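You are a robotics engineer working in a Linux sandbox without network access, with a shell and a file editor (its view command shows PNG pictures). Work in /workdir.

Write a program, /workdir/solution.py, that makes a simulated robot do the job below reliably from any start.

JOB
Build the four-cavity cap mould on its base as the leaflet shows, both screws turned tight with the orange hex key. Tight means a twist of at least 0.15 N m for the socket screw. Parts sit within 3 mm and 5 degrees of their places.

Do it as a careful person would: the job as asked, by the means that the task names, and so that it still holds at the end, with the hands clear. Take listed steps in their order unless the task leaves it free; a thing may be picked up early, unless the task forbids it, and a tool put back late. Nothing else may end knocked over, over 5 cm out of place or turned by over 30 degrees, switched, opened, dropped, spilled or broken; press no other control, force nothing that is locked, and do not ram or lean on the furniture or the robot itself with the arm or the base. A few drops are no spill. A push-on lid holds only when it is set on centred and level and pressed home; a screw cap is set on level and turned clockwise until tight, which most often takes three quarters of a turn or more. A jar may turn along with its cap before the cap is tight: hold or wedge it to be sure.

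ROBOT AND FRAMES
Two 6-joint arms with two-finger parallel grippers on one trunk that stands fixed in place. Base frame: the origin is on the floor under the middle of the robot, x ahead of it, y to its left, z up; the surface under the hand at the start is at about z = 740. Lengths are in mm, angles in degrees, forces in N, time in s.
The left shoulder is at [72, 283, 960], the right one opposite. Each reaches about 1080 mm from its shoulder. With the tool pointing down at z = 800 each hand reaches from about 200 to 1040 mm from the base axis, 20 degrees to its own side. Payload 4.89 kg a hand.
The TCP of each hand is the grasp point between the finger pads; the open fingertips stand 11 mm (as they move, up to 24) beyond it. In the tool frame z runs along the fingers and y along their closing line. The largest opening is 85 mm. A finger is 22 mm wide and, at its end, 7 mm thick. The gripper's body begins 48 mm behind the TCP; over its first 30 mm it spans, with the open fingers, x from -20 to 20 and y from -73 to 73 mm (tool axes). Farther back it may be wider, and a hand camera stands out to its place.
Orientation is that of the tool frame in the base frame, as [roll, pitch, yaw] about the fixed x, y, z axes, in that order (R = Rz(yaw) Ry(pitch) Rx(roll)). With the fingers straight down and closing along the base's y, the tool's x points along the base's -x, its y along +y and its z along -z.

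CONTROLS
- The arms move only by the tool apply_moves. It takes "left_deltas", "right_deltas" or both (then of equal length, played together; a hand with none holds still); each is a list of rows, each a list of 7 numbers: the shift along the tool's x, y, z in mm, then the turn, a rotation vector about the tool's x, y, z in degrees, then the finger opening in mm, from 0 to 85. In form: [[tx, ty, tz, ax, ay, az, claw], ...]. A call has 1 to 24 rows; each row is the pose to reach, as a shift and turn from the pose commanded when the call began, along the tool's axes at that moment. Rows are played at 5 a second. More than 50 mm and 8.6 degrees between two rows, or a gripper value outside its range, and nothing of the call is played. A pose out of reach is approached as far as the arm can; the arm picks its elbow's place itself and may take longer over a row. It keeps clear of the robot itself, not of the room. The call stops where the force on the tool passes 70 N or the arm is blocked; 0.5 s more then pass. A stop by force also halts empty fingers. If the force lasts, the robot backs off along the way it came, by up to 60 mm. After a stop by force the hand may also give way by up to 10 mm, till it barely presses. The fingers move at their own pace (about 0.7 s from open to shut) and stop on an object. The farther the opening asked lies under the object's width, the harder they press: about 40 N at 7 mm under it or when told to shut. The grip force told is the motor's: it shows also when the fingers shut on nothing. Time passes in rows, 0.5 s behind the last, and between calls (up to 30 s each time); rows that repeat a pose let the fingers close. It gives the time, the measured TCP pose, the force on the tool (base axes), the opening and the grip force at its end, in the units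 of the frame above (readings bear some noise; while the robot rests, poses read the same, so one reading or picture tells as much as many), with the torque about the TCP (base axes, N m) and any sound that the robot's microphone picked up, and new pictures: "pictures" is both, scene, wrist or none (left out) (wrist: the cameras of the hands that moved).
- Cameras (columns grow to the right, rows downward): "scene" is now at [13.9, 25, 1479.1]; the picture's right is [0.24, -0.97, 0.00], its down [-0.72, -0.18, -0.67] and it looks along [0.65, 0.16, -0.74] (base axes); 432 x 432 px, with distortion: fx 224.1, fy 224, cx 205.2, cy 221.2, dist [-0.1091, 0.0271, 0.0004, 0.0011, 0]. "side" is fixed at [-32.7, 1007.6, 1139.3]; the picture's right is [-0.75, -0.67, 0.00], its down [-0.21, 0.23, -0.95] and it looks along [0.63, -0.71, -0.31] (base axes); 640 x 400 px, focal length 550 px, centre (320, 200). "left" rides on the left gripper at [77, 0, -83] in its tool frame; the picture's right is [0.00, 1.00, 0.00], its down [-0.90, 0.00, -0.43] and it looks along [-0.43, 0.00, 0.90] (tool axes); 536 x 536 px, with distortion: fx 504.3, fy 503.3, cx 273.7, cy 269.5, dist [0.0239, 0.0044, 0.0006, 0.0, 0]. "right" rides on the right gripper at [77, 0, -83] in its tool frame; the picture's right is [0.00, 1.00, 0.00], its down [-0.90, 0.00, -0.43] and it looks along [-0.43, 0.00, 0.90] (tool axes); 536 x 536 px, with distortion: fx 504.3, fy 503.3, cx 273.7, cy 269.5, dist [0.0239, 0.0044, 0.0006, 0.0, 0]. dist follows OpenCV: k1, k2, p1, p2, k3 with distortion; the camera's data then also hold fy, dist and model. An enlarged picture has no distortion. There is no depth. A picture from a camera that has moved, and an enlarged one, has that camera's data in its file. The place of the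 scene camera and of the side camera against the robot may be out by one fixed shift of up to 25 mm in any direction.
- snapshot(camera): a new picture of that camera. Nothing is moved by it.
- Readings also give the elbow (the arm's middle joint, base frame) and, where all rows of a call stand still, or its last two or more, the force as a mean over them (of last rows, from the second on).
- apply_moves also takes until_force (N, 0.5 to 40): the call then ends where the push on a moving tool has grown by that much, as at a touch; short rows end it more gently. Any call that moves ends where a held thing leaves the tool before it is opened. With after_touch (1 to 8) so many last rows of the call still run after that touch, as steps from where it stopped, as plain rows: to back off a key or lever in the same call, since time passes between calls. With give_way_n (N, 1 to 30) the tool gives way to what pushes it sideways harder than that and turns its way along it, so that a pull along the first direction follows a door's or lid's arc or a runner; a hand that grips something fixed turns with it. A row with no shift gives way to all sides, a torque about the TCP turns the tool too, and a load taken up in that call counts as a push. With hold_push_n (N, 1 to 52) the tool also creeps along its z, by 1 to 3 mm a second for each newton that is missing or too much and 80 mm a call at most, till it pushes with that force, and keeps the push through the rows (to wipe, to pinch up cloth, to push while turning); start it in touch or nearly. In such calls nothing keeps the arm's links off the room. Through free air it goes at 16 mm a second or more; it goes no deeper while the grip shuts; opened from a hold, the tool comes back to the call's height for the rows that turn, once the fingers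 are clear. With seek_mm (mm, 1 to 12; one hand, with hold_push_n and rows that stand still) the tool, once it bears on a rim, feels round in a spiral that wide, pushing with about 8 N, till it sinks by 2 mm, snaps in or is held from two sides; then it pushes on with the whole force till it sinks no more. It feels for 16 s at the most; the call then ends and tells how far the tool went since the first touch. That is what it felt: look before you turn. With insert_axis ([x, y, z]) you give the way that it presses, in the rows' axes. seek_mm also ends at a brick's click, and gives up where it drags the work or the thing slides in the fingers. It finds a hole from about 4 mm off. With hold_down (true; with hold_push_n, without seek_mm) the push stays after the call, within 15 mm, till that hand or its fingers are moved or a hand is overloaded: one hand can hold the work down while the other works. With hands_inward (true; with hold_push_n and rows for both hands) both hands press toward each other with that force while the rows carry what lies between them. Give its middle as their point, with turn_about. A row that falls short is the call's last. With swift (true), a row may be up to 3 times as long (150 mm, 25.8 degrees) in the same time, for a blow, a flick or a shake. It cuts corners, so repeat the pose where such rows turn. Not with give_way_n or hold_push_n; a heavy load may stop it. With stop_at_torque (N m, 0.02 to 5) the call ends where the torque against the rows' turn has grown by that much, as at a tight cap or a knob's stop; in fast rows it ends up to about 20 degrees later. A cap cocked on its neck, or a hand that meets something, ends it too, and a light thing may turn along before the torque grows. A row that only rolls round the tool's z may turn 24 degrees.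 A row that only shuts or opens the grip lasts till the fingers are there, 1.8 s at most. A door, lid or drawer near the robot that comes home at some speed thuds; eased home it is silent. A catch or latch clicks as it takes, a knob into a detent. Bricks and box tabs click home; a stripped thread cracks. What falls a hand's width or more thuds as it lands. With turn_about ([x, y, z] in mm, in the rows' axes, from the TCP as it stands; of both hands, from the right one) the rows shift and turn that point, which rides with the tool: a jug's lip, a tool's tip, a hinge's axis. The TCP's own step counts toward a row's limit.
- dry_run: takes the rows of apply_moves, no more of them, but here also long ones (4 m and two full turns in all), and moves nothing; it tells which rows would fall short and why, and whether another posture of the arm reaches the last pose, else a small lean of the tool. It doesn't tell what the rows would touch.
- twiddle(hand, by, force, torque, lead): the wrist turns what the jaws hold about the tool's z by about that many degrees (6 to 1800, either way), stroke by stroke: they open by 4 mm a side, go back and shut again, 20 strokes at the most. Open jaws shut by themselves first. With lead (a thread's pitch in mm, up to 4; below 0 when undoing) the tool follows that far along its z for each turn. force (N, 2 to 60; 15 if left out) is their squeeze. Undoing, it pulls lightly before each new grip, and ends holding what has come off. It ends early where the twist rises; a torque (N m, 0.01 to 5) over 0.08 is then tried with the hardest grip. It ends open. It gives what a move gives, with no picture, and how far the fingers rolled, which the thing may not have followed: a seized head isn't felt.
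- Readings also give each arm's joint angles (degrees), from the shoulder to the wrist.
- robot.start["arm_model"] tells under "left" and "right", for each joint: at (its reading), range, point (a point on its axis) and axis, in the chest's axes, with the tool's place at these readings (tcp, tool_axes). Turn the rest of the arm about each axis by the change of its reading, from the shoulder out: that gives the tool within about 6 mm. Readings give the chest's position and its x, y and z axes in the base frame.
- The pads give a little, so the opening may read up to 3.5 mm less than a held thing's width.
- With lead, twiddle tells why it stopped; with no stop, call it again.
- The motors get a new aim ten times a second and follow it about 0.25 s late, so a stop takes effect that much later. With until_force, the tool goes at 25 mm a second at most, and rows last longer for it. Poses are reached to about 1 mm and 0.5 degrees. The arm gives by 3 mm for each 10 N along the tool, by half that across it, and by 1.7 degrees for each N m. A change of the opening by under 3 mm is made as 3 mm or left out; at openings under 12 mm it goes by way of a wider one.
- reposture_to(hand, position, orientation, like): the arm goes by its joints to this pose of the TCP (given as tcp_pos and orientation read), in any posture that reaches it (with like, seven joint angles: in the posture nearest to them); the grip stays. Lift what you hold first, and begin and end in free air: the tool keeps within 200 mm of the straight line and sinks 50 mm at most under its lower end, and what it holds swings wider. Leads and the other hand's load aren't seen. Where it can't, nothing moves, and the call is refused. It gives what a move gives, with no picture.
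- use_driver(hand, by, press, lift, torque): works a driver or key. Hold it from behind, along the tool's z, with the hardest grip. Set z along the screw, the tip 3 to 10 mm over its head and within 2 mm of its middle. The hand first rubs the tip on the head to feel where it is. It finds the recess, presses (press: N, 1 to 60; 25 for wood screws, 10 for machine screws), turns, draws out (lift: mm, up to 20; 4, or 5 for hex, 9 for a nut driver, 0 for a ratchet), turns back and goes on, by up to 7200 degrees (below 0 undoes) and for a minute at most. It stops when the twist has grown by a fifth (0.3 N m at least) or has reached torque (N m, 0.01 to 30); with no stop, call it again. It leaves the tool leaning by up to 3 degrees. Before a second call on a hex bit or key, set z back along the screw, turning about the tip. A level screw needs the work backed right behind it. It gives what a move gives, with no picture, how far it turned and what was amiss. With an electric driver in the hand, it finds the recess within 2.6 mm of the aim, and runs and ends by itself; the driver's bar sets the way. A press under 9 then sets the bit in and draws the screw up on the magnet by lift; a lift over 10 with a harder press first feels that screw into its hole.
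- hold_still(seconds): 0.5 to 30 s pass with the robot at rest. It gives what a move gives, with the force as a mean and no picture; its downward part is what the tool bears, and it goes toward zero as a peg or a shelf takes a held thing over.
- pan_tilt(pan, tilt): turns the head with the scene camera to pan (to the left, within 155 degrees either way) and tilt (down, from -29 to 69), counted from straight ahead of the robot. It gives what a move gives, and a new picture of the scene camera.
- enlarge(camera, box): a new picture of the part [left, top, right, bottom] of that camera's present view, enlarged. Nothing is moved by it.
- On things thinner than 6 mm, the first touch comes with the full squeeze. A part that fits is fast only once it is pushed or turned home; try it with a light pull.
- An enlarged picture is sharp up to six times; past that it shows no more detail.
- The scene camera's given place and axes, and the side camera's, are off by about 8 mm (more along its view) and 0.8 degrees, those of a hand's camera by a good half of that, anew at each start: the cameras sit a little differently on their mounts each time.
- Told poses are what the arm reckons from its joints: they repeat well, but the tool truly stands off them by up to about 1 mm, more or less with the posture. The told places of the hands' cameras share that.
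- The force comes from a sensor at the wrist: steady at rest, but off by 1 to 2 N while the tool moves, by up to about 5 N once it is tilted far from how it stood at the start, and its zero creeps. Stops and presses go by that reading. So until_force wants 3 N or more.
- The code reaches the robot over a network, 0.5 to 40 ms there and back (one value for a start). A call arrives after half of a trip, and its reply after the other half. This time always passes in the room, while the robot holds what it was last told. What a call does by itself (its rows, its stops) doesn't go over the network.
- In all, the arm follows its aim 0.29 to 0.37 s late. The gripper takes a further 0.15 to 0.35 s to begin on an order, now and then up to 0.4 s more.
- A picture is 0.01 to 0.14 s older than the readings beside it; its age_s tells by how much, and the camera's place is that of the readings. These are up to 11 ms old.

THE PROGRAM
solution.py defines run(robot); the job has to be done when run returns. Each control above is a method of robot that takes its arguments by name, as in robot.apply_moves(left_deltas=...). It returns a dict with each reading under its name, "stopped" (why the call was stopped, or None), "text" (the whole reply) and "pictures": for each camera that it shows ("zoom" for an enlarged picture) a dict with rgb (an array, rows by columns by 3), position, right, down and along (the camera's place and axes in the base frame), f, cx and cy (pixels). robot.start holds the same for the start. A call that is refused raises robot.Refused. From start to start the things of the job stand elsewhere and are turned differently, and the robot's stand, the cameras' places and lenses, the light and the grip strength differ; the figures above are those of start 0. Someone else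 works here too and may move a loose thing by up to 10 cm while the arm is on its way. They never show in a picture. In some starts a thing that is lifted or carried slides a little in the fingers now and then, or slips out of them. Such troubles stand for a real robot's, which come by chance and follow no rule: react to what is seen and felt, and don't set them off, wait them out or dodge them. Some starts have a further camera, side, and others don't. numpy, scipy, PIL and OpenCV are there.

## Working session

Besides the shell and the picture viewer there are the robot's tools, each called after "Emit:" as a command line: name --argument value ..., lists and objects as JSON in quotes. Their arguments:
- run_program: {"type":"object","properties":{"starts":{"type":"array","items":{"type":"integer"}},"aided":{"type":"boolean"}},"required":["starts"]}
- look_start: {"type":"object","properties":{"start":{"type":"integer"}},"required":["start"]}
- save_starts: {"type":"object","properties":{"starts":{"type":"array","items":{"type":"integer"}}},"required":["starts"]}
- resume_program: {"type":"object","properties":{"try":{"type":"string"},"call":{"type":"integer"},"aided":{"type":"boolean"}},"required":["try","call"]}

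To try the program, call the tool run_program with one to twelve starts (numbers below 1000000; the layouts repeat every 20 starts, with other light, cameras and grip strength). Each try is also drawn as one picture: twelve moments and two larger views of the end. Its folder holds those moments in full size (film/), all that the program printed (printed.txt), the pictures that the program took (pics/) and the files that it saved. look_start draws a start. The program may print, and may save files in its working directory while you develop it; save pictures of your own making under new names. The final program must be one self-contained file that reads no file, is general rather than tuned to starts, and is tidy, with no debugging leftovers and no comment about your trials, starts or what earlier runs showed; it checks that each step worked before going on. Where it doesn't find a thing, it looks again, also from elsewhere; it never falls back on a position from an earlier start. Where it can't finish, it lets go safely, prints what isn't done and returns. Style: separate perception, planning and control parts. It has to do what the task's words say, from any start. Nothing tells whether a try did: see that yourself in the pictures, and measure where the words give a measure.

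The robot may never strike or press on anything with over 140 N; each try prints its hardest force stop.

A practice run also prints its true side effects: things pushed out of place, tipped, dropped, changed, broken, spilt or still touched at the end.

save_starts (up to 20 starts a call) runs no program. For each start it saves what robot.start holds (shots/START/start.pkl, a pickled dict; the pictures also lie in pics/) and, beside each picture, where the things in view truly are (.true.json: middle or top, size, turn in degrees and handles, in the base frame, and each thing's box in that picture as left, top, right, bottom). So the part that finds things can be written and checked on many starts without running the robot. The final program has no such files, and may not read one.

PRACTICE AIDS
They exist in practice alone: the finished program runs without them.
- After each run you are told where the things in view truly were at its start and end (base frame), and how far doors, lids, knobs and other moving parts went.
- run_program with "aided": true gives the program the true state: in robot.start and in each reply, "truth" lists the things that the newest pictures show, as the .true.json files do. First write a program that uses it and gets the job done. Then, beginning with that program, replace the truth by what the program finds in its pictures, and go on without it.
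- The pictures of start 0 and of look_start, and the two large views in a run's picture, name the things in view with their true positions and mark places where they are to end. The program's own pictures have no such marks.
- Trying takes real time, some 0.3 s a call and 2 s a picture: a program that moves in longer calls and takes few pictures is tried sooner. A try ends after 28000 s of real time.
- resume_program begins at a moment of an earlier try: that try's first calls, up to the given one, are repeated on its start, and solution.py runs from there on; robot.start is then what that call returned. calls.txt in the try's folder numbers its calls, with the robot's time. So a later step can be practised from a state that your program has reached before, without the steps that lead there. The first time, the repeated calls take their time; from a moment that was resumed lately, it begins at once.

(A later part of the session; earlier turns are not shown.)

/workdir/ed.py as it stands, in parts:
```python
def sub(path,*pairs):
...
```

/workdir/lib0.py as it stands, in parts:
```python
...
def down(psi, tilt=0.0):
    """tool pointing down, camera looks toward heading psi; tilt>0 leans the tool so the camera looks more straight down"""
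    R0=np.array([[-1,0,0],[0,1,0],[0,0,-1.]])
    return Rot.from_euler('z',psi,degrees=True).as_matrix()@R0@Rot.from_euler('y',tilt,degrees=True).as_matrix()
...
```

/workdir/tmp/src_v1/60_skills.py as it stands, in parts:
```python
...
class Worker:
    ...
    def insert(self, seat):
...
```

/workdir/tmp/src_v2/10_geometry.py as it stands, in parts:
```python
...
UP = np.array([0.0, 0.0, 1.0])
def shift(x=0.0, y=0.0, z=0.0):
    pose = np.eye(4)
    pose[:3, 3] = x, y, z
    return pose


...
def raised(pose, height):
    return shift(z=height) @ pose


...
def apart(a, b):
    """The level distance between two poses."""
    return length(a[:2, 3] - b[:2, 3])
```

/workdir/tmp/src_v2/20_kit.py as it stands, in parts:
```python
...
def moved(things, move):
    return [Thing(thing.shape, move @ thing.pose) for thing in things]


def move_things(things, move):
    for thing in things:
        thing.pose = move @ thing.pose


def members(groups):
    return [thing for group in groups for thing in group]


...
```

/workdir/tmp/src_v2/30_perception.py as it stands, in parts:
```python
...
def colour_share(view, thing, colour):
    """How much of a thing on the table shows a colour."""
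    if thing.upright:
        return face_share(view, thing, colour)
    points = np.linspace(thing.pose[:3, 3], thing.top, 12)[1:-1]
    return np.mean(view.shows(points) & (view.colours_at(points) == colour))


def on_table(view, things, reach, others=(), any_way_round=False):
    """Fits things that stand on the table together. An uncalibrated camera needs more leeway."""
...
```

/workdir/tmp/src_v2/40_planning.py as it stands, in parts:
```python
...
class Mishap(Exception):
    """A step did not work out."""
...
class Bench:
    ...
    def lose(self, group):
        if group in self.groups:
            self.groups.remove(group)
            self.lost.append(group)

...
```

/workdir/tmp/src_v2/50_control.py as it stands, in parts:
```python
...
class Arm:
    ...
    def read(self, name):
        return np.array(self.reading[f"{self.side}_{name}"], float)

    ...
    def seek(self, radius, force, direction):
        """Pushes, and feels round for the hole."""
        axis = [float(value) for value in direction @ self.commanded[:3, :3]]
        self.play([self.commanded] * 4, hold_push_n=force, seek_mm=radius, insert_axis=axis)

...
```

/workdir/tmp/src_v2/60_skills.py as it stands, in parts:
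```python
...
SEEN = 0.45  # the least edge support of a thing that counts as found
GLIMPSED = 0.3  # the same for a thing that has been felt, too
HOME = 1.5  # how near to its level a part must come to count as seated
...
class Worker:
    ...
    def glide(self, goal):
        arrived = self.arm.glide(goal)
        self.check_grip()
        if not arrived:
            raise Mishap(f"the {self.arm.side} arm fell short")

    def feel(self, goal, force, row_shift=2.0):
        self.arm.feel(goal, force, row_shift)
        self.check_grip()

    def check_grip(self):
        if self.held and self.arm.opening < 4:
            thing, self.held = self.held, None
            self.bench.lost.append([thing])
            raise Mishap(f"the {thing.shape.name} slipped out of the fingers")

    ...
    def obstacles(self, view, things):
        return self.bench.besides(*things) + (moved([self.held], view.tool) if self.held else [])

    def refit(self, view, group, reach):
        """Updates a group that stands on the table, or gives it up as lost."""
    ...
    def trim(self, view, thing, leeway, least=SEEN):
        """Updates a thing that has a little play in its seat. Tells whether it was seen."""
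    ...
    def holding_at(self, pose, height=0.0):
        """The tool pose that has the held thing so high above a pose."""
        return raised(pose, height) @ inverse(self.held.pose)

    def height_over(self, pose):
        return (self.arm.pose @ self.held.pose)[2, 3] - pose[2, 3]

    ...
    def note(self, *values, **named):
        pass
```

```bash
cd /workdir && cat src/60_skills.py
```

```text
# ======================================================================================
# Skills: looking and handling, each step checked
# ======================================================================================

SEEN = 0.45  # the least edge support of a thing that counts as found
GLIMPSED = 0.3  # the same for a thing that has been felt, too
HOME = 1.5  # how near to its level a part must come to count as seated
STROKE = 300.0  # of the key, in degrees; its flats then stand as before


class Worker:
    """Both arms, one working at a time, and what they know of the bench."""

    def __init__(self, robot):
        self.robot, self.bench = robot, Bench()
        self.arms = {side: Arm(robot, side) for side in ("left", "right")}
        self.arm = self.arms["left"]
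        self.held = None  # a thing, its pose in the tool frame
        self.surveyed, self.rounds = [], 0

    # ---- getting about ----

    def hand(self):
        return Hand(self.arm.posture, self.arm.opening if self.held else self.arm.claw, self.held)

    def travel(self, goal):
        path = self.bench.route(self.hand(), self.arm.commanded, goal)
        arrived = bool(path) and self.arm.follow(path)
        self.check_grip()
        if not arrived:
            self.bench.refused.append((self.arm.posture, goal))
            raise Mishap(f"the {self.arm.side} arm " + ("fell short" if path else "has no clear way"))

    def glide(self, goal):
        arrived = self.arm.glide(goal)
        self.check_grip()
        if not arrived:
            raise Mishap(f"the {self.arm.side} arm fell short")

    def feel(self, goal, force, row_shift=2.0):
        self.arm.feel(goal, force, row_shift)
        self.check_grip()

    def check_grip(self):
        if self.held and self.arm.opening < 4:
            thing, self.held = self.held, None
            self.bench.lost.append([thing])
            raise Mishap(f"the {thing.shape.name} slipped out of the fingers")

    def park(self):
        self.travel(self.arm.posture.around(400, 62, self.bench.table + 330))

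    def use(self, posture):
        if posture.side != self.arm.side:
            self.park()
            self.arm = self.arms[posture.side]
        for radius, roll in product((330, 400), (90, -90)):
            if self.arm.posture != posture:
                self.travel(self.arm.posture.around(radius, 10, self.bench.table + 200, roll))
                with suppress(self.robot.Refused):
                    self.arm.flip_wrist()
        if self.arm.posture != posture:
            raise Mishap("the wrist could not be flipped")

    # ---- finding things ----

    def views_from(self, tools):
        views = []
        for tool in tools:
            with suppress(Mishap):
                self.travel(tool)
                if not self.held and self.arm.claw < WIDE_OPEN:
                    self.arm.set_claw(WIDE_OPEN)
                views.append(self.arm.look())
        return views

    def survey(self):
        """Looks over the whole table with both hands, each time from other places."""
        views = []
        for side in sorted(self.arms, key=lambda side: side == self.arm.side):
            self.use(Posture(side))
            own_views = self.views_from(survey_poses(side, self.bench.table, self.rounds))
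            if self.arm.camera.wood is None:
                self.arm.camera.learn_wood(own_views)
            views += own_views
        self.rounds += 1
        return views

    def take_stock(self):
        for _ in range(3):
            if self.bench.lost:
                self.surveyed += self.survey()
                self.bench.update(self.surveyed)
        if self.bench.mould in self.bench.lost:
            raise Mishap("the mould base was not found")
        self.bench.map_wood(self.surveyed)
        for side in ("right", "left"):
            if not self.arms[side].camera.calibrated:
                self.use(Posture(side))
                self.calibrate()

    def calibrate(self):
        """Measures how the working hand's camera sits, by views of a large thing from all round."""
        bench, camera = self.bench, self.arm.camera
        choices = [calibration_poses(self.arm.posture, group[0].top, bench.things)
                   for group in (bench.mould, bench.holder) if group in bench.groups]
        views = [view for view in self.surveyed if view.camera is camera] + self.views_from(max(choices, key=len))
        landmarks = [group for group in bench.groups if group[0].shape is not LEAFLET]
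        for group, move in zip(landmarks, calibrate(camera, views, [group[0] for group in landmarks])):
            move_things(group, move)
        bench.table = bench.mould[0].pose[2, 3]

    def look_over(self, spot):
        """Looks at the table around a spot from two sides, and everywhere if something is still lost."""
        bench = self.bench
        if views := self.views_from(overview_poses(self.hand(), np.r_[spot[:2], bench.table], bench.things)):
            bench.update(views)
            self.note("update", [group[0].shape.name for group in bench.lost])
        if bench.lost:
            bench.update(self.survey())
            self.note("update", [group[0].shape.name for group in bench.lost])

    def obstacles(self, view, things):
        return self.bench.besides(*things) + (moved([self.held], view.tool) if self.held else [])

    def refit(self, view, group, reach):
        """Updates a group that stands on the table, or gives it up as lost."""
        fit = on_table(view, group, reach, self.obstacles(view, group))
        first = moved(group, fit.move)[0]
        self.note("refit", first.shape.name, fit)
        wrong_colour = first.shape.round and colour_share(view, first, first.shape.colour) < 0.3
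        if fit.support < (SEEN if first.upright else GLIMPSED) or wrong_colour:
            self.bench.lose(group)
            raise Mishap(f"the {first.shape.name} is not where it was")
        move_things(group, fit.move)

    def trim(self, view, thing, leeway, least=SEEN):
        """Updates a thing that has a little play in its seat. Tells whether it was seen."""
        pivot = thing.pose @ shift(z=min(15.0, thing.shape.height))
        fit = Locator(view, [thing], pivot, leeway, self.obstacles(view, [thing])).best()
        self.note("trim", thing.shape.name, fit)
        if fit.support >= SEEN:
            move_things([thing], fit.move)
        return fit.support >= least

    def confirm(self, thing):
        """Updates a thing that is about to be picked up, and what carries it."""
        view, group = self.arm.look(), self.bench.group_of(thing)
        self.refit(view, group, 10.0)
        if thing is not group[0] and not self.trim(view, thing, PLAY_IN_HOLDER[thing.shape]):
            raise Mishap(f"the {thing.shape.name} was not seen in the holder")

    def check_mould(self, view):
        bench = self.bench
        self.refit(view, bench.mould, 4.0)
        if bench.top_plate().shape is not BASE:
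            self.trim(view, bench.top_plate(), [1.5, 1.5, 0, 0, 0, 0.6])

    def check_hold(self, view=None):
        """Measures how the held part sits in the fingers. Tells how far its foot has slid or swung."""
        held, shape = self.held, self.held.shape
        if shape.round:
            view = self.arm.look_closer(apply(self.arm.pose, held.middle), np.hypot(shape.radius, shape.height / 2) + 14)
        view = view or self.arm.look()
        pivot, yaw = view.tool @ shift(*apply(held.pose, shape.waist)), 0 if shape.round else 1
        near, far = [Locator(view, moved([held], view.tool), pivot, leeway, self.bench.things, held=True).best()
                     for leeway in ([1.5, 1, 0.5, 1, 2, yaw], [8, 1, 10, 1, 32, yaw])]
        fit = far if far.support > near.support + 0.08 else near
        self.note("hold", shape.name, near, far, pivot=pivot)
        if fit.support < GLIMPSED:
            raise Mishap(f"the {shape.name} was not made out in the fingers")
        before, held.pose = held.pose, inverse(view.tool) @ fit.move @ view.tool @ held.pose
        return length((held.pose - before)[:3, 3])

    # ---- picking up and setting down ----

    def best_grasp(self, thing, postures):
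        holds = holds_for(thing, self.bench.table)
        options = [grasp for posture in postures for grasp in self.bench.grasps(posture, thing, holds)[:1]]
        return min(options, default=None, key=lambda grasp: grasp.cost + (grasp.posture != self.arm.posture))

    def approach(self, thing, postures):
        """Brings the open fingers just above a thing, looking on the way. Gives the grasp."""
        shape = thing.shape
        clear = 6 + (shape.height - shape.grip_level if thing.upright else 2 * (thing.middle[2] - self.bench.table))
        for _ in range(3):
            grasp, expected = self.best_grasp(thing, postures), thing.pose
            if not grasp:
                raise Mishap(f"no hand can get at the {shape.name}")
            self.use(grasp.posture)
            self.arm.claw = grasp.opening
            self.travel(grasp.tool(raised(thing.pose, clear + (40 if shape.round else 60))))
            self.confirm(thing)
            if apart(thing.pose, expected) < 6:
                expected = thing.pose
                self.feel(grasp.tool(thing.lifted(clear)), 6, 4.0)
                self.confirm(thing)
                if apart(thing.pose, expected) < 3:
                    return grasp
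        raise Mishap(f"the {shape.name} does not stay in its place")

    def pick(self, thing, postures):
        grasp, shape = self.approach(thing, postures), thing.shape
        tool = grasp.tool(thing.pose)
        self.feel(tool, 6, 4.0)
        if self.arm.pose[2, 3] > tool[2, 3] + 2.5:
            self.bench.refused.append((grasp.posture, tool))
            raise Mishap(f"the fingers met something beside the {shape.name}")
        self.arm.set_claw(0)
        if abs(self.arm.opening - shape.grip_width + 0.7) > 2.5:
            self.arm.set_claw(grasp.opening)
            raise Mishap(f"the fingers did not close on the {shape.name}")
        hold = inverse(self.arm.pose) @ thing.pose @ turn(z=grasp.spin)
        self.bench.take(thing)
        self.held = Thing(shape, shift(*(hold - grasp.hold)[:3, 3] * [1, 0, 1]) @ grasp.hold)
        self.glide(grasp.tool(thing.lifted(45)))

    def placings(self, posture, shape, hold, pose):
        options = self.bench.grasps(posture, Thing(shape, pose), [hold], self.arm.read("joint angles")[6])
        return sorted(options, key=lambda grasp: grasp.cost + 3 * (grasp.spin % 180 != 0))

    def best_placing(self, pose):
        options = self.placings(self.arm.posture, self.held.shape, self.held.pose, pose)
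        if not options:
            raise Mishap(f"the hand cannot bring the {self.held.shape.name} to its place")
        return options[0]

    def holding_at(self, pose, height=0.0):
        """The tool pose that has the held thing so high above a pose."""
        return raised(pose, height) @ inverse(self.held.pose)

    def height_over(self, pose):
        return (self.arm.pose @ self.held.pose)[2, 3] - pose[2, 3]

    def let_go(self, pose, opening, group):
        """Opens the fingers and rises clear. The thing joins a group on the bench."""
        thing, self.held = Thing(self.held.shape, pose), None
        self.bench.add(thing, group)
        self.arm.set_claw(opening)
        self.arm.glide(raised(self.arm.commanded, thing.shape.height - thing.shape.grip_level + 55))
        return thing

    def push_in(self, pose, lead, slide):
        """Lowers the held thing into its hole, or over its pin, until it is home."""
        name = self.held.shape.name
        self.glide(self.holding_at(pose, max(self.height_over(pose), lead + 5)))
        self.glide(self.holding_at(pose, lead + 5))
        self.feel(self.holding_at(pose, -3), 6)
        self.note("touch", self.height_over(pose))
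        try:
            for radius in (3, 4, 5):
                if self.height_over(pose) > HOME:
                    if slide() > 2.0:
                        raise Mishap(f"the {name} has slid in the fingers")
                    self.arm.seek(radius, 15, -UP)
                    self.check_grip()
                    self.note("seek", self.height_over(pose), (self.arm.pose - self.holding_at(pose))[:2, 3])
            if not -2.5 < (gap := self.height_over(pose)) < HOME:
                raise Mishap(f"the {name} stopped {gap:.1f} mm from its level")
        except Mishap:
            self.glide(raised(self.arm.commanded, lead + 10))
            raise

    def set_aside(self, takers):
        """Sets the held part on a free spot of the table, where one of these postures can take it."""
        shape = self.held.shape
        pose, placing = self.bench.resting_place(self.arm.posture, self.held, self.arm.pose[:3, 3], takers)
        pose = pose @ turn(z=placing.spin)
        self.travel(self.holding_at(pose, 70))
        with suppress(Mishap):
            self.check_hold()
        self.glide(self.holding_at(pose, 55))
        self.feel(self.holding_at(pose, 12), 4, 4.0)
        if self.height_over(pose) > 15:
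            raise Mishap(f"something lies where the {shape.name} was to be set down")
        self.feel(self.holding_at(pose, -4), 3, 1.0)
        return self.let_go(pose, placing.opening, [])

    def put_down(self):
        if self.held and self.held.shape is KEY:
            self.put_key_back()
        elif self.held:
            self.set_aside(POSTURES)

    # ---- fitting parts ----

    def nearest(self, shape):
        if not self.bench.loose(shape):
            raise Mishap(f"the {shape.name} was not found")
        return min(self.bench.loose(shape), key=lambda thing: apart(thing.pose, self.arm.pose))

    def fetch(self, seat):
        """Picks up a loose part for the seat, upright and with an arm that can take it there."""
        shape, pose = seat.shape, self.bench.seat_pose(seat)
        able = [posture for posture in POSTURES if self.placings(posture, shape, usual_holds(shape)[0], pose)]
        thing = self.nearest(shape)
        for _ in range(3):
            if not (thing.upright and self.best_grasp(thing, able)):
                self.pick(thing, POSTURES)
                thing = self.set_aside(able)
        self.pick(thing, able)

    def install(self, seat):
        bench, shape = self.bench, seat.shape
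        if not self.held:
            self.fetch(seat)
        placing = self.best_placing(bench.seat_pose(seat))
        self.travel(lookout(self.hand(), placing.tool(raised(bench.seat_pose(seat), seat.lead + 35)), shape, bench.things))
        view = self.arm.look()
        self.check_hold(view)
        self.check_mould(view)
        pose = bench.seat_pose(seat) @ turn(z=placing.spin)
        self.push_in(pose, seat.lead, self.check_hold)
        thing = self.let_go(pose, placing.opening, bench.mould)
        view = self.arm.look_closer(thing.top, shape.radius + 15) if shape.round else self.arm.look()
        if not self.trim(view, thing, [2, 2, 0, 0, 0, 0 if shape.round else 1], GLIMPSED):
            bench.take(thing)
            bench.lost.append([thing])
            raise Mishap(f"the {shape.name} is not seen in its place")

    # ---- the key ----

    def sight_key(self):
        """Measures in which direction the key's tip shows. Tells how far off it was thought to be."""
        view = self.arm.look_closer((self.arm.pose @ self.held.pose)[:3, 3], 22)
        tip = Thing(KEY_TIP, view.tool @ self.held.pose)
        near, far = [Locator(view, [tip], tip.pose, [reach, 3, 0, 0, 0, 0], held=True).best() for reach in (3, 15)]
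        fit = far if far.support > near.support + 0.08 else near
        self.note("tip", near, far, pivot=tip.pose)
        if fit.support < SEEN:
            raise Mishap("the key's tip was not made out")
        self.held.pose = inverse(view.tool) @ fit.move @ tip.pose
        return apart(fit.move @ tip.pose, tip.pose)

    def gauge_key(self, spot):
        """Finds how far off the sighted tip is, by touching a spot with it, and then how the key leans."""
        held = self.held
        self.glide(self.holding_at(spot, 25))
        self.feel(self.holding_at(spot, -10), 4)
        ray = (held.pose - CAMERA @ self.arm.camera.mount)[:3, 3]
        self.note("gauge", self.height_over(spot))
        held.pose = shift(*ray * self.height_over(spot) / ray[2]) @ held.pose
        self.glide(raised(self.arm.pose, 28))
        view = self.arm.look()
        fit = Locator(view, moved([held], view.tool), view.tool @ held.pose, [0, 0, 0, 1, 10, 1], held=True).best()
        self.note("hold", fit, pivot=view.tool @ held.pose)
        held.pose = inverse(view.tool) @ fit.move @ view.tool @ held.pose
        self.note("key", step_of(turn(y=180) @ held.pose))

    def stroke(self, head):
        """Sets the key on a screw and turns it clockwise, pressing. Tells whether the twist stopped it."""
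        self.glide(self.holding_at(head, SCREW_TRAVEL + 4))
        self.feel(self.holding_at(head, -SOCKET_DEPTH - 2), 4)
        self.note("key touch", self.height_over(head))
        for _ in range(2):
            start = shift(*-head[:3, 3]) @ self.arm.commanded
            self.arm.play([level(head[:3, 3], -share * STROKE / 2) @ start for share in np.arange(1, 19) / 18],
                          hold_push_n=8, stop_at_torque=2 * TIGHT_TORQUE)
            self.check_grip()
            if self.arm.reading["stopped"]:
                return "torque" in self.arm.reading["stopped"]
        return False

    def tighten(self, number):
        bench = self.bench
        if not self.held:
            self.pick(self.nearest(KEY), [posture for posture in POSTURES if not posture.flipped])
        arm, screw = self.arm, [thing for thing in bench.mould if thing.shape is SCREW][number]
        heading = arm.posture.heading_for(screw.top, STROKE / 2 * arm.posture.outward)
        self.travel(self.holding_at(level(screw.top, heading), 45))
        self.check_mould(arm.look())
        head = level(bench.tight_head(screw), heading)
        beside = shift(*18 * bench.mould[0].pose[:3, 1] - SCREW_HEAD * UP) @ head
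        aims = [head, head] + [head @ shift(*apply(turn(z=angle), [0.9, 0, 0])) for angle in (0, 120, 240, 60, 180, 300)]
        in_doubt = True
        for _ in range(14):
            if self.sight_key() > 2.0 or in_doubt:
                self.gauge_key(beside)
            resisted = self.stroke(aims[0])
            short = self.height_over(head) + SOCKET_DEPTH
            self.note("stroke", short, resisted, arm.read("force"), arm.read("wrist_torque"))
            self.glide(raised(arm.pose, 25 - short))
            if resisted and abs(short) < HOME:
                screw.pose = raised(head, -SCREW.height)
                return
            missed = short > SCREW_TRAVEL
            in_doubt = missed or resisted or short < -HOME
            aims = aims[1:] + aims[:1] if missed else aims
            arm.follow(arm.posture.sweep(arm.commanded, self.holding_at(head, 20)))
            self.check_grip()
        raise Mishap("the screw does not come tight")

    def put_key_back(self):
        bench, holder = self.bench, self.bench.holder[0]
        if not self.held and self.nearest(KEY) in bench.holder:
            return
        placing = self.best_placing(holder.pose @ KEY_SLOT)
        self.travel(placing.tool(raised(holder.pose @ KEY_SLOT, 75)) @ shift(x=-15))
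        self.refit(self.arm.look(), bench.holder, 6.0)
        self.sight_key()
        self.gauge_key(raised(holder.pose @ KEY_SLOT, 29) @ shift(x=14) @ turn(z=placing.spin))
        pose = holder.pose @ KEY_SLOT @ turn(z=placing.spin)
        self.push_in(pose, 29, self.sight_key)
        self.let_go(pose, placing.opening, bench.holder)

    def note(self, *values, **named):
        pass
```

```bash
cd /workdir && cat src/70_job.py dev.py build.py lg.sh ed.py; cat dbg.py
```

```text
# ======================================================================================
# The job
# ======================================================================================

ATTEMPTS = 8


def persist(worker, step):
    """Repeats a step until it has worked. At every other attempt a held thing is taken afresh."""
    for attempt in range(ATTEMPTS):
        try:
            if attempt and (attempt % 2 == 0 or worker.bench.mould in worker.bench.lost):
                worker.put_down()
            if attempt and not worker.held:
                worker.look_over(worker.arm.pose[:3, 3])
            return step()
        except Mishap as mishap:
            if attempt == ATTEMPTS - 1:
                raise
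            print(f"{mishap}; trying again")


def steps_of(worker):
    def fitting(seats):
        return [(f"fit the {seat.shape.name}", partial(worker.install, seat)) for seat in seats]

    return ([("find the parts", worker.take_stock)] + fitting(BEFORE_TIGHTENING)
            + [("tighten a screw", partial(worker.tighten, number)) for number in range(2)]
            + [("put the key back", worker.put_key_back)] + fitting(AFTER_TIGHTENING))


def run(robot):
    worker = Worker(robot)
    steps = steps_of(worker)
    try:
        while steps:
            persist(worker, steps[0][1])
            del steps[0]
    except (Mishap, robot.Refused) as mishap:
        print(f"Stopped: {mishap}. Not done: " + ", ".join(name for name, _ in steps))
    else:
        print("The mould is built.")
    with suppress(Mishap, robot.Refused):
        worker.put_down()
        worker.park()
# ---------------- development tail ----------------
import pickle, time, os, json
np.set_printoptions(precision=2, suppress=True, linewidth=200)
CFG = json.load(open('/workdir/cfg.json'))
SHAPES = {s.name: s for s in list(globals().values()) if isinstance(s, Shape)}


class Counted:
    def __init__(self, robot):
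        self._r, self.n = robot, 0
    def __getattr__(self, name):
        a = getattr(self._r, name)
        if name in ('start', 'Refused'):
            return a
        def call(**k):
            self.n += 1
            r = a(**k)
            if r.get('stopped') and 'force on the tool changed' not in r['stopped'] and 'sank' not in r['stopped'] or 'out of reach' in r['text'] or 'sound' in r['text']:
                print('   !', self.n, ' | '.join(l for l in r['text'].split('\n') if not l.startswith(('left_', 'right_', 'chest', 'head', 'time')))[:260])
            return r
        return call


def _note(self, *values, pivot=None):
    out = []
    for v in values:
        if isinstance(v, Fit):
            p = self.arm.pose if pivot is None else pivot
            out.append('%.2f/%d %s' % (v.support, v.count, step_of(inverse(p) @ v.move @ p).round(2) + 0))
        else:
            out.append('%.2f' % v if isinstance(v, float) else str(v)[:60])
    print('  ', self.robot.n, *out)
    if values[0] in ('hold', 'refit', 'trim', 'tip', 'update'):
        LOG.append((self.robot.n, values[:1], _state(self)))
Worker.note = _note
LOG = []


def _state(w):
    b = w.bench
    return dict(table=b.table, things=[(t.shape.name, t.pose) for t in b.things], mould=[b.things.index(t) for t in b.mould if t in b.things], bare=b.bare,
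                groups=[[(t.shape.name, t.pose) for t in g] for g in b.groups], lost=[[(t.shape.name, t.pose) for t in g] for g in b.lost],
                side=w.arm.side, held=w.held and (w.held.shape.name, w.held.pose), n=w.robot.n, opening=w.arm.opening,
                arms={s: dict(cam=dict(a.camera.__dict__), claw=a.claw, bias=a.bias, looks=a.looks, commanded=a.commanded, agreements=a.agreements) for s, a in w.arms.items()})


def _restore(w, st):
    b = w.bench
    b.table, b.bare = st['table'], st['bare'] if st['bare'].shape[1] == 2 else st['bare'][st['bare'][:, 2] > 35, :2]
    if 'groups' in st:
        b.groups, b.lost = [[[Thing(SHAPES[n], p) for n, p in g] for g in st[k]] for k in ('groups', 'lost')]
    else:
        things = [Thing(SHAPES[n], p) for n, p in st['things']]
        mould = [things[i] for i in st['mould']]
        holder = [t for t in things if t.shape is HOLDER] + [t for t in things if t.shape in (PILLAR, SPRUE, KEY) and t not in mould]
        b.groups, b.lost = [mould, holder] + [[t] for t in things if t not in mould + holder], []
    b.mould, b.holder = [next(g for g in b.groups + b.lost if g[0].shape is s) for s in (BASE, HOLDER)]
    w.arm, w.held = w.arms[st['side']], st['held'] and Thing(SHAPES[st['held'][0]], st['held'][1])
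    w.robot.n += CFG.get('call', st['n'])
    for s, d in st['arms'].items():
        d = dict(d)
        w.arms[s].camera.__dict__.update(d.pop('cam'))
        if length((d['commanded'] - w.arms[s].pose)[:3, 3]) > 2:
            d.update(commanded=w.arms[s].pose, claw=0 if w.held and s == w.arm.side else w.arms[s].opening)
        w.arms[s].__dict__.update(d)


_steps_of, _run = steps_of, run


def steps_of(worker):
    steps = list(enumerate(_steps_of(worker)))
    if CFG.get('resume'):
        _restore(worker, pickle.load(open(f"/workdir/runs/{CFG['resume']}/states.pkl", 'rb'))[CFG['step']])
        steps = steps[CFG['step']:]
    if CFG.get('script'):
        steps = [(CFG['step'], ('script', lambda: exec(open('/workdir/tmp/' + CFG['script']).read(), {**globals(), 'w': worker})))]
    steps = [s for s in steps if s[0] < CFG.get('until', 99)]
    states = {}
    def wrapped(i, name, step):
        def go():
            states.setdefault(i, _state(worker))
            pickle.dump(states, open('states.pkl', 'wb'))
            print(f"#{i} {name} call {worker.robot.n} t {worker.arm.reading['time']} {worker.arm.side}")
            try:
                step()
            finally:
                states[i + 1] = _state(worker)
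                pickle.dump(states, open('states.pkl', 'wb'))
                pickle.dump(LOG, open('log.pkl', 'wb'))
            if i == 0:
                print('table', worker.bench.table, [step_of(a.camera.mount) for a in worker.arms.values()], [a.bias for a in worker.arms.values()], [g[0].shape.name for g in worker.bench.lost])
        return go
    return [(name, wrapped(i, name, step)) for i, (name, step) in steps]


def run(robot):
    import io, contextlib, traceback
    t = time.time()
    with open('log.txt', 'w', buffering=1) as f, contextlib.redirect_stdout(f):
        try:
            _run(Counted(robot))
        except Exception:
            print('CRASH', traceback.format_exc()[-1200:])
    lines = open('log.txt').read().split('\n')
    print('\n'.join(l[:200] for l in lines if l and not l.startswith(('  ', '#', 'table')))[-900:], '| seeks', sum(' seek ' in l for l in lines), '| real %.0f s' % (time.time() - t))
import glob,sys
parts=sorted(glob.glob('/workdir/src/[0-9]*.py'))
text=''.join(open(p).read() for p in parts).rstrip()+'\n'
open('/workdir/sol.py','w').write(text)
if len(sys.argv)>1:
    for extra in sys.argv[1:]:
        if extra!='final': text+='\n\n'+open(extra).read()
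    open('/workdir/solution.py','w').write(text)
#!/bin/bash
# compact log: lg.sh run [from-regex] [lines]
sed -n "/${2:-.}/,\$p" /workdir/runs/$1/log.txt | sed -E 's/ +/ /g; s/\[ /[/g; s/( -?0\.)+ ?\]/]/g; s/ \]/]/g; s/(core retainer|stripper|cavity) plate/\1/; s/(socket|guide|mould) //' | cut -c1-${4:-150} | head -${3:-60}
def sub(path,*pairs):
    p='/workdir/src/'+[f for f in __import__('os').listdir('/workdir/src') if f.startswith(path)][0] if path[0].isdigit() else path
    s=open(p).read()
    for a,b in zip(pairs[::2],pairs[1::2]):
        if isinstance(a,tuple):
            assert s.count(a[0])==1,(s.count(a[0]),a[0]);i=s.index(a[0]);j=s.index(a[1],i+1) if a[1] else len(s);s=s[:i]+b+s[j:]
        else:
            assert s.count(a)==1,(s.count(a),a);s=s.replace(a,b)
    open(p,'w').write(s)
import numpy as np,cv2,pickle,json,glob,time
from sol import *
np.set_printoptions(precision=2,suppress=True,linewidth=170)
def draw(view,things,others=(),held=False,scale=1,crop=None,col=(0,255,0),img=None,text=None):
    im=cv2.resize(view.rgb[...,::-1],None,fx=scale,fy=scale,interpolation=cv2.INTER_CUBIC) if img is None else img
    if things:
        e=visible_edges(view,things,others,held)
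        for p in (view.project(e[:,0])+.5)*scale: cv2.circle(im,(int(p[0]),int(p[1])),1 if scale>1 else 0,col,-1)
    if crop:
        c=((view.project(things[0].middle)+.5)*scale).astype(int);im=cv2.copyMakeBorder(im,*[crop]*4,0);c=np.clip(c,0,int(536*scale))
        im=im[c[1]+crop//2:c[1]+crop//2+crop,c[0]+crop//2:c[0]+crop//2+crop].copy()
    if text: cv2.putText(im,text,(3,14),0,.45,(0,255,255))
    return im
def sheet(ims,cols,out='/workdir/tmp/a.png'):
    ims=list(ims)
    while len(ims)%cols: ims.append(np.zeros_like(ims[0]))
    cv2.imwrite(out,np.vstack([np.hstack(ims[i:i+cols]) for i in range(0,len(ims),cols)]))
def truth(n):
    return json.load(open(glob.glob(f'/workdir/shots/{n%20}/pics/*scene.true.json')[0]))['things']
def survey(n):
    d=pickle.load(open(glob.glob(f'/workdir/runs/*_start{n}/survey.pkl')[-1],'rb'))
    cams={'left':Camera(),'right':Camera()};views=[View(p,cams[p['side']],85) for p in d]
    for c in cams.values(): c.learn_wood([v for v in views if v.camera is c])
    return views
def picture(path):
    p=json.load(open(path.replace('.png','.json')));p['rgb']=cv2.imread(path)[...,::-1].copy();return p
def cam1():
    cam=Camera();cam.mount=motion([3.9,3.87,-8.92,.49,.34,-.14]);cam.calibrated=True
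    cam.learn_wood([View(p,cam,85) for p in pickle.load(open('/workdir/runs/003_start1/views.pkl','rb'))]);return cam
SHAPES={s.name:s for s in list(globals().values()) if isinstance(s,Shape)}
def logs(run): return pickle.load(open(f'/workdir/runs/{run}/log.pkl','rb'))
def moment(run,n,which=-1,zoom=False,log=None):
    """view, things, mould, held (base frame) for the note at call n"""
    st=[s for k,_,s in (log or logs(run)) if k==n][which]
    cam=Camera();cam.__dict__.update(st['arms'][st['side']]['cam'])
    name='zoom' if zoom else st['side']
    f=[p for k,p in picfiles(run) if k<=n and p.endswith(name+'.png')][-1]
    v=View(picture(f),cam,st['opening']);things=[Thing(SHAPES[a],p) for a,p in st['things']]
    return v,things,[things[i] for i in st['mould']],([Thing(SHAPES[st['held'][0]],v.tool@st['held'][1])] if st['held'] else [])
def show(run,ns,cols=3,scale=1.2,zoom=False):
    ims=[]
    for n in ns:
        v,things,mould,held=moment(run,n,zoom=zoom)
        im=draw(v,things,held,scale=scale,text=f'{run} {n}')
        if held: draw(v,held,held=True,scale=scale,img=im,col=(255,0,255))
        ims.append(im)
    if cols: sheet(ims,cols)
    return ims
def picfiles(run):
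    import re
    ns=[int(re.match(r'\D*(\d+)',l).group(1)) for l in open(f'/workdir/runs/{run}/calls.txt') if 'snapshot' in l or 'enlarge' in l]
    fs=sorted([f for f in glob.glob(f'/workdir/runs/{run}/pics/*.png') if '/000_' not in f],key=lambda f:int(f.split('/')[-1].split('_')[0]))
    return list(zip(ns[-len(fs):],fs))
def bench_at(run,n=None,step=None):
    st=pickle.load(open(f'/workdir/runs/{run}/states.pkl','rb'))[step] if step is not None else [s for k,_,s in logs(run) if k<=n][-1]
    b=Bench();b.table,b.bare=st['table'],st['bare']
    b.groups,b.lost=[[[Thing(SHAPES[n],p) for n,p in g] for g in st[k]] for k in ('groups','lost')]
    b.mould,b.holder=[next(g for g in b.groups+b.lost if g[0].shape is s) for s in (BASE,HOLDER)]
    return b,st
```

```bash
cd /workdir && grep -n "touch\|seek\|!" runs/026_start28/log.txt | grep -v key | cut -c1-330 | head -50; sed -n 355,372p runs/026_start28/calls.txt | cut -c1-250
```

```text
25:   ! 248 left joints allow a turn about the tool's z of: [30.0, -320.0] | stopped in row 18 (left hand): the torque grew by the amount asked; the commanded pose is now the measured one
50:   ! 301 left joints allow a turn about the tool's z of: [270.0, -80.0] | stopped in row 8 (left hand): the torque grew by the amount asked; the commanded pose is now the measured one
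58:   312 touch -0.11
67:   327 touch -0.00
77:   343 touch -0.02
85:   358 touch 6.79
87:   360 seek -3.56 [-0.98  1.43]
93:   366 touch 35.06
95:   368 seek -1.55 [-1.08 -3.19]
103:   384 touch 0.05
111:   400 touch 2.25
113:   402 seek -0.54 [-1.45  0.38]
121:   418 touch -0.06
129:   434 touch -0.21
137:   449 touch 7.67
139:   451 seek -0.16 [-0.37  1.78]
147:   467 touch -0.08
155:   483 touch -0.21
165:   499 touch -0.19
170:   ! 507 left hand out of reach, approached as far as the arm can: row 1 (row 1: the arm would meet the robot's body; short by 4.0 mm and 0.0 degrees) | left joints allow a turn about the tool's z of: [180.0, -170.0]
179:   528 touch -0.44
355 776.1 s snapshot
356 779.1 s apply_moves
357 780.4 s apply_moves
358 785.0 s apply_moves
359 785.0 s snapshot
360 805.0 s apply_moves
361 806.4 s apply_moves
362 808.0 s apply_moves
363 808.0 s snapshot
364 810.9 s apply_moves
365 812.1 s apply_moves
366 814.3 s apply_moves
367 814.3 s snapshot
368 835.1 s apply_moves
369 837.3 s apply_moves
370 838.7 s apply_moves
371 838.7 s snapshot
372 843.9 s apply_moves
```

```bash
cd /workdir && cat > tmp/e.py <<'EOF'
import sys; sys.path.insert(0,'/workdir')
from ed import sub
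sub('60',
('    def refit(self, view, group, reach):','    def trim('),
'''    def refit(self, view, group, reach):
        """Updates a group that stands on the table, or gives it up as lost."""
        fit = on_table(view, group, reach, self.obstacles(view, group))
        first = moved(group, fit.move)[0]
        self.note("refit", first.shape.name, fit)
        wrong_colour = first.shape.round and colour_share(view, first, first.shape.colour) < 0.3
        if fit.support < (SEEN if first.upright else GLIMPSED) or wrong_colour:
            self.bench.lose(group)
            raise Mishap(f"the {first.shape.name} is not where it was")
        if len(group) == 1 or max(apart(fit.move @ end, end) for end in ends_of(first)) > 2.0:
            move_things(group, fit.move)
        if len(group) > 1:  # what rides on the first thing has play, so that one has the last word
            fit = on_table(view, group[:1], 1.0, self.obstacles(view, group[:1]))
            self.note("own", fit)
            if fit.count >= 60 and fit.support >= SEEN:
                move_things(group, fit.move)

''',
('    def push_in(self','    def set_aside'),
'''    def sink(self, pose):
        """Feels straight down. A stop relieves the rubbing, so it goes on for as long as it gets lower."""
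        for force in (6, 8, 8, 8):
            gap = self.height_over(pose)
            self.feel(raised(self.arm.commanded, -gap - 3), force)
            self.note("touch", self.height_over(pose), self.arm.read("force"), (self.arm.pose - self.holding_at(pose))[:2, 3])
            if not HOME / 2 < self.height_over(pose) < gap - 0.5:
                break

    def push_in(self, pose, lead, slide):
        """Lowers the held thing into its hole, or over its pin, until it is home."""
        name = self.held.shape.name
        self.glide(self.holding_at(pose, max(self.height_over(pose), lead + 5)))
        self.glide(self.holding_at(pose, lead + 5))
        self.note("free", self.arm.read("force"))
        try:
            self.sink(pose)
            for radius in (3, 4, 5):
                if self.height_over(pose) > HOME:
                    if slide() > 2.0:
                        raise Mishap(f"the {name} has slid in the fingers")
                    self.arm.seek(radius, 15, -UP)
                    self.check_grip()
                    self.note("seek", self.height_over(pose), (self.arm.pose - self.holding_at(pose))[:2, 3])
            if self.height_over(pose) < -HOME:
                slide()
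            if not -2.5 < (gap := self.height_over(pose)) < HOME:
                raise Mishap(f"the {name} stopped {gap:.1f} mm from its level")
        except Mishap:
            self.glide(raised(self.arm.commanded, lead + 10))
            raise

''')
sub('20','''def members(groups):''','''def ends_of(thing):
    return [thing.pose @ shift(x=x) for x in thing.shape.bounds[:, 0]]


def members(groups):''')
EOF
python3 tmp/e.py && echo '{}' > cfg.json && python3 build.py dev.py && python3 -c "import solution"
```

```text
(no output)
```

Emit:
run_program --starts '[40,43,44,45]'

```text
start 40: the program ran to its end; ended at 1140 s after 550 calls; force stops 0; side effects: none; picture: runs/027_start40/film.png
truly, at the start (base frame, mm): mould base middle [563.0, 207.0, 752.0], turned -105.0 degrees; core retainer plate middle [362.0, 450.0, 746.0], turned -89.0 degrees; stripper plate middle [524.0, 554.0, 746.0], turned -99.0 degrees; cavity plate middle [722.0, 572.0, 753.0], turned 76.0 degrees; core middle [688.0, 46.0, 764.0], turned 9.0 degrees; stripper ring middle [373.0, -118.0, 746.0], turned 98.0 degrees; core middle [347.0, 146.0, 764.0], turned -172.0 degrees; stripper ring middle [706.0, -229.0, 746.0], turned -107.0 degrees; core middle [431.0, -9.0, 764.0], turned 103.0 degrees; stripper ring middle [504.0, -53.0, 746.0], turned -118.0 degrees; core middle [419.0, -257.0, 764.0], turned 45.0 degrees; stripper ring middle [504.0, -205.0, 746.0], turned -47.0 degrees; guide pillar middle [615.0, -20.0, 783.0], turned -90.0 degrees; guide bush middle [410.0, 243.0, 756.0], turned 140.0 degrees; guide pillar middle [615.0, -60.0, 783.0], turned -90.0 degrees; guide bush middle [695.0, -29.0, 756.0], turned 23.0 degrees
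truly, at the end (base frame, mm): mould base middle [563.0, 207.0, 752.0], turned -105.0 degrees; core retainer plate middle [563.0, 207.0, 771.0], turned -105.0 degrees; stripper plate middle [563.0, 207.0, 783.0], turned -105.0 degrees; cavity plate middle [563.0, 207.0, 802.0], turned 75.0 degrees; core middle [557.0, 187.0, 783.0], turned 101.0 degrees; stripper ring middle [557.0, 186.0, 791.0], turned -143.0 degrees; core middle [547.0, 146.0, 783.0], turned 111.0 degrees; stripper ring middle [579.0, 267.0, 791.0], turned -60.0 degrees; core middle [568.0, 227.0, 783.0], turned -151.0 degrees; stripper ring middle [547.0, 146.0, 791.0], turned -13.0 degrees; core middle [579.0, 268.0, 783.0], turned 180.0 degrees; stripper ring middle [568.0, 227.0, 791.0], turned 66.0 degrees; guide pillar middle [593.0, 320.0, 784.0], turned 19.0 degrees; guide bush middle [532.0, 94.0, 809.0], turned -145.0 degrees; guide pillar middle [605.0, 74.0, 762.0], turned -109.0 degrees; guide bush middle [594.0, 321.0, 809.0], turned 127.0 degrees
the stripper plate stopped 26.6 mm from its level; trying again
the left arm fell short; trying again
the stripper ring slipped out of the fingers; trying again
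the locating ring slipped out of the fingers; trying again
The mould is built. | seeks 5 | real 2193 s

start 43: the program ran to its end; ended at 958 s after 463 calls; force stops 0; side effects: none; picture: runs/027_start43/film.png
truly, at the start (base frame, mm): mould base middle [514.0, 312.0, 752.0], turned -91.0 degrees; core retainer plate middle [301.0, 552.0, 746.0], turned 79.0 degrees; stripper plate middle [446.0, 650.0, 746.0], turned -89.0 degrees; cavity plate middle [545.0, 640.0, 753.0], turned -100.0 degrees; core middle [449.0, 42.0, 764.0], turned -141.0 degrees; stripper ring middle [646.0, 309.0, 746.0], turned -178.0 degrees; core middle [636.0, 200.0, 764.0], turned -73.0 degrees; stripper ring middle [418.0, 266.0, 746.0], turned -63.0 degrees; core middle [366.0, 74.0, 764.0], turned -107.0 degrees; stripper ring middle [395.0, 337.0, 746.0], turned 118.0 degrees; core middle [674.0, 134.0, 764.0], turned -92.0 degrees; stripper ring middle [453.0, -220.0, 746.0], turned -68.0 degrees; guide pillar middle [565.0, 114.0, 783.0], turned -86.0 degrees; guide bush middle [388.0, 134.0, 756.0], turned -73.0 degrees; guide pillar middle [568.0, 75.0, 783.0], turned -86.0 degrees; guide bush middle [314.0, 332.0, 756.0], turned -37.0 degrees
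truly, at the end (base frame, mm): mould base middle [514.0, 312.0, 752.0], turned -91.0 degrees; core retainer plate middle [513.0, 312.0, 771.0], turned 89.0 degrees; stripper plate middle [513.0, 311.0, 783.0], turned -91.0 degrees; cavity plate middle [513.0, 311.0, 802.0], turned -91.0 degrees; core middle [514.0, 333.0, 783.0], turned -21.0 degrees; stripper ring middle [513.0, 290.0, 791.0], turned 97.0 degrees; core middle [512.0, 248.0, 783.0], turned -147.0 degrees; stripper ring middle [512.0, 248.0, 791.0], turned -156.0 degrees; core middle [515.0, 374.0, 783.0], turned 12.0 degrees; stripper ring middle [514.0, 332.0, 791.0], turned -162.0 degrees; core middle [513.0, 290.0, 783.0], turned 12.0 degrees; stripper ring middle [515.0, 374.0, 791.0], turned 68.0 degrees; guide pillar middle [516.0, 429.0, 784.0], turned 12.0 degrees; guide bush middle [516.0, 428.0, 809.0], turned 46.0 degrees; guide pillar middle [511.0, 195.0, 784.0], turned -91.0 degrees; guide bush middle [511.0, 194.0, 809.0], turned -143.0 degrees
The mould is built. | seeks 1 | real 1875 s

start 44: the program ran to its end; ended at 961 s after 461 calls; force stops 0; side effects: cm ring3 on the floor; picture: runs/027_start44/film.png
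truly, at the start (base frame, mm): mould base middle [510.0, 128.0, 752.0], turned -89.0 degrees; core retainer plate middle [306.0, 473.0, 746.0], turned -93.0 degrees; stripper plate middle [414.0, 448.0, 746.0], turned -84.0 degrees; cavity plate middle [555.0, 490.0, 753.0], turned 97.0 degrees; core middle [335.0, 105.0, 764.0], turned 37.0 degrees; stripper ring middle [427.0, -374.0, 746.0], turned -99.0 degrees; core middle [403.0, 25.0, 764.0], turned 160.0 degrees; stripper ring middle [374.0, -202.0, 746.0], turned -146.0 degrees; core middle [238.0, 102.0, 764.0], turned -8.0 degrees; stripper ring middle [586.0, -179.0, 746.0], turned -12.0 degrees; core middle [289.0, -14.0, 764.0], turned -178.0 degrees; stripper ring middle [309.0, -389.0, 746.0], turned -170.0 degrees; guide pillar middle [497.0, -145.0, 783.0], turned -86.0 degrees; guide bush middle [417.0, -120.0, 756.0], turned 116.0 degrees; guide pillar middle [500.0, -185.0, 783.0], turned -86.0 degrees; guide bush middle [305.0, -244.0, 756.0], turned -1.0 degrees
truly, at the end (base frame, mm): mould base middle [510.0, 128.0, 752.0], turned -89.0 degrees; core retainer plate middle [510.0, 128.0, 771.0], turned 91.0 degrees; stripper plate middle [511.0, 128.0, 783.0], turned -89.0 degrees; cavity plate middle [555.0, 490.0, 753.0], turned 97.0 degrees; core middle [511.0, 107.0, 783.0], turned -27.0 degrees; stripper ring middle [510.0, 149.0, 791.0], turned -83.0 degrees; core middle [511.0, 65.0, 783.0], turned 102.0 degrees; stripper ring middle [511.0, 107.0, 791.0], turned -157.0 degrees; core middle [510.0, 191.0, 783.0], turned -53.0 degrees; stripper ring middle [512.0, 65.0, 791.0], turned -86.0 degrees; core middle [510.0, 149.0, 783.0], turned -73.0 degrees; stripper ring middle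 [574.0, -481.0, 6.0], turned 98.0 degrees; guide pillar middle [512.0, 11.0, 784.0], turned -133.0 degrees; guide bush middle [417.0, -120.0, 756.0], turned 116.0 degrees; guide pillar middle [509.0, 245.0, 784.0], turned -89.0 degrees; guide bush middle [305.0, -244.0, 756.0], turned -1.0 degrees
the core retainer plate has slid in the fingers; trying again
the stripper ring slipped out of the fingers; trying again
the fingers did not close on the stripper ring; trying again
the right arm fell short; trying again
the right arm fell short; trying again
the right arm fell short; trying again
the right arm fell short; trying again
the right arm fell short; trying again
the right arm fell short; trying again
Stopped: the right arm fell short. Not done: fit the stripper ring, fit the cavity plate, fit the guide bush, fit the guide bush, fit the sprue bush, fit the locating ring | seeks 0 | real 1833 s

start 45: the program ran to its end; ended at 988 s after 468 calls; force stops 0; side effects: none; picture: runs/027_start45/film.png
truly, at the start (base frame, mm): mould base middle [465.0, 249.0, 752.0], turned -4.0 degrees; core retainer plate middle [346.0, 526.0, 746.0], turned -91.0 degrees; stripper plate middle [472.0, 484.0, 746.0], turned -101.0 degrees; cavity plate middle [685.0, 482.0, 753.0], turned -18.0 degrees; core middle [442.0, 65.0, 764.0], turned 143.0 degrees; stripper ring middle [495.0, 6.0, 746.0], turned -169.0 degrees; core middle [338.0, 138.0, 764.0], turned -126.0 degrees; stripper ring middle [365.0, -1.0, 746.0], turned 134.0 degrees; core middle [474.0, -127.0, 764.0], turned -170.0 degrees; stripper ring middle [655.0, -129.0, 746.0], turned -84.0 degrees; core middle [364.0, -74.0, 764.0], turned -79.0 degrees; stripper ring middle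 [588.0, -352.0, 746.0], turned 176.0 degrees; guide pillar middle [565.0, -70.0, 783.0], turned -90.0 degrees; guide bush middle [591.0, 80.0, 756.0], turned 144.0 degrees; guide pillar middle [565.0, -110.0, 783.0], turned -90.0 degrees; guide bush middle [321.0, -220.0, 756.0], turned -166.0 degrees
truly, at the end (base frame, mm): mould base middle [465.0, 250.0, 752.0], turned -4.0 degrees; core retainer plate middle [466.0, 250.0, 771.0], turned 176.0 degrees; stripper plate middle [466.0, 250.0, 783.0], turned 176.0 degrees; cavity plate middle [466.0, 250.0, 802.0], turned -4.0 degrees; core middle [487.0, 248.0, 783.0], turned 168.0 degrees; stripper ring middle [403.0, 254.0, 791.0], turned -139.0 degrees; core middle [528.0, 245.0, 783.0], turned -101.0 degrees; stripper ring middle [445.0, 251.0, 791.0], turned 175.0 degrees; core middle [403.0, 254.0, 783.0], turned -128.0 degrees; stripper ring middle [487.0, 249.0, 791.0], turned -118.0 degrees; core middle [445.0, 251.0, 783.0], turned -38.0 degrees; stripper ring middle [529.0, 245.0, 791.0], turned -69.0 degrees; guide pillar middle [582.0, 242.0, 784.0], turned -64.0 degrees; guide bush middle [349.0, 258.0, 809.0], turned 154.0 degrees; guide pillar middle [349.0, 258.0, 784.0], turned -3.0 degrees; guide bush middle [583.0, 241.0, 809.0], turned -95.0 degrees
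The mould is built. | seeks 0 | real 1893 s
```

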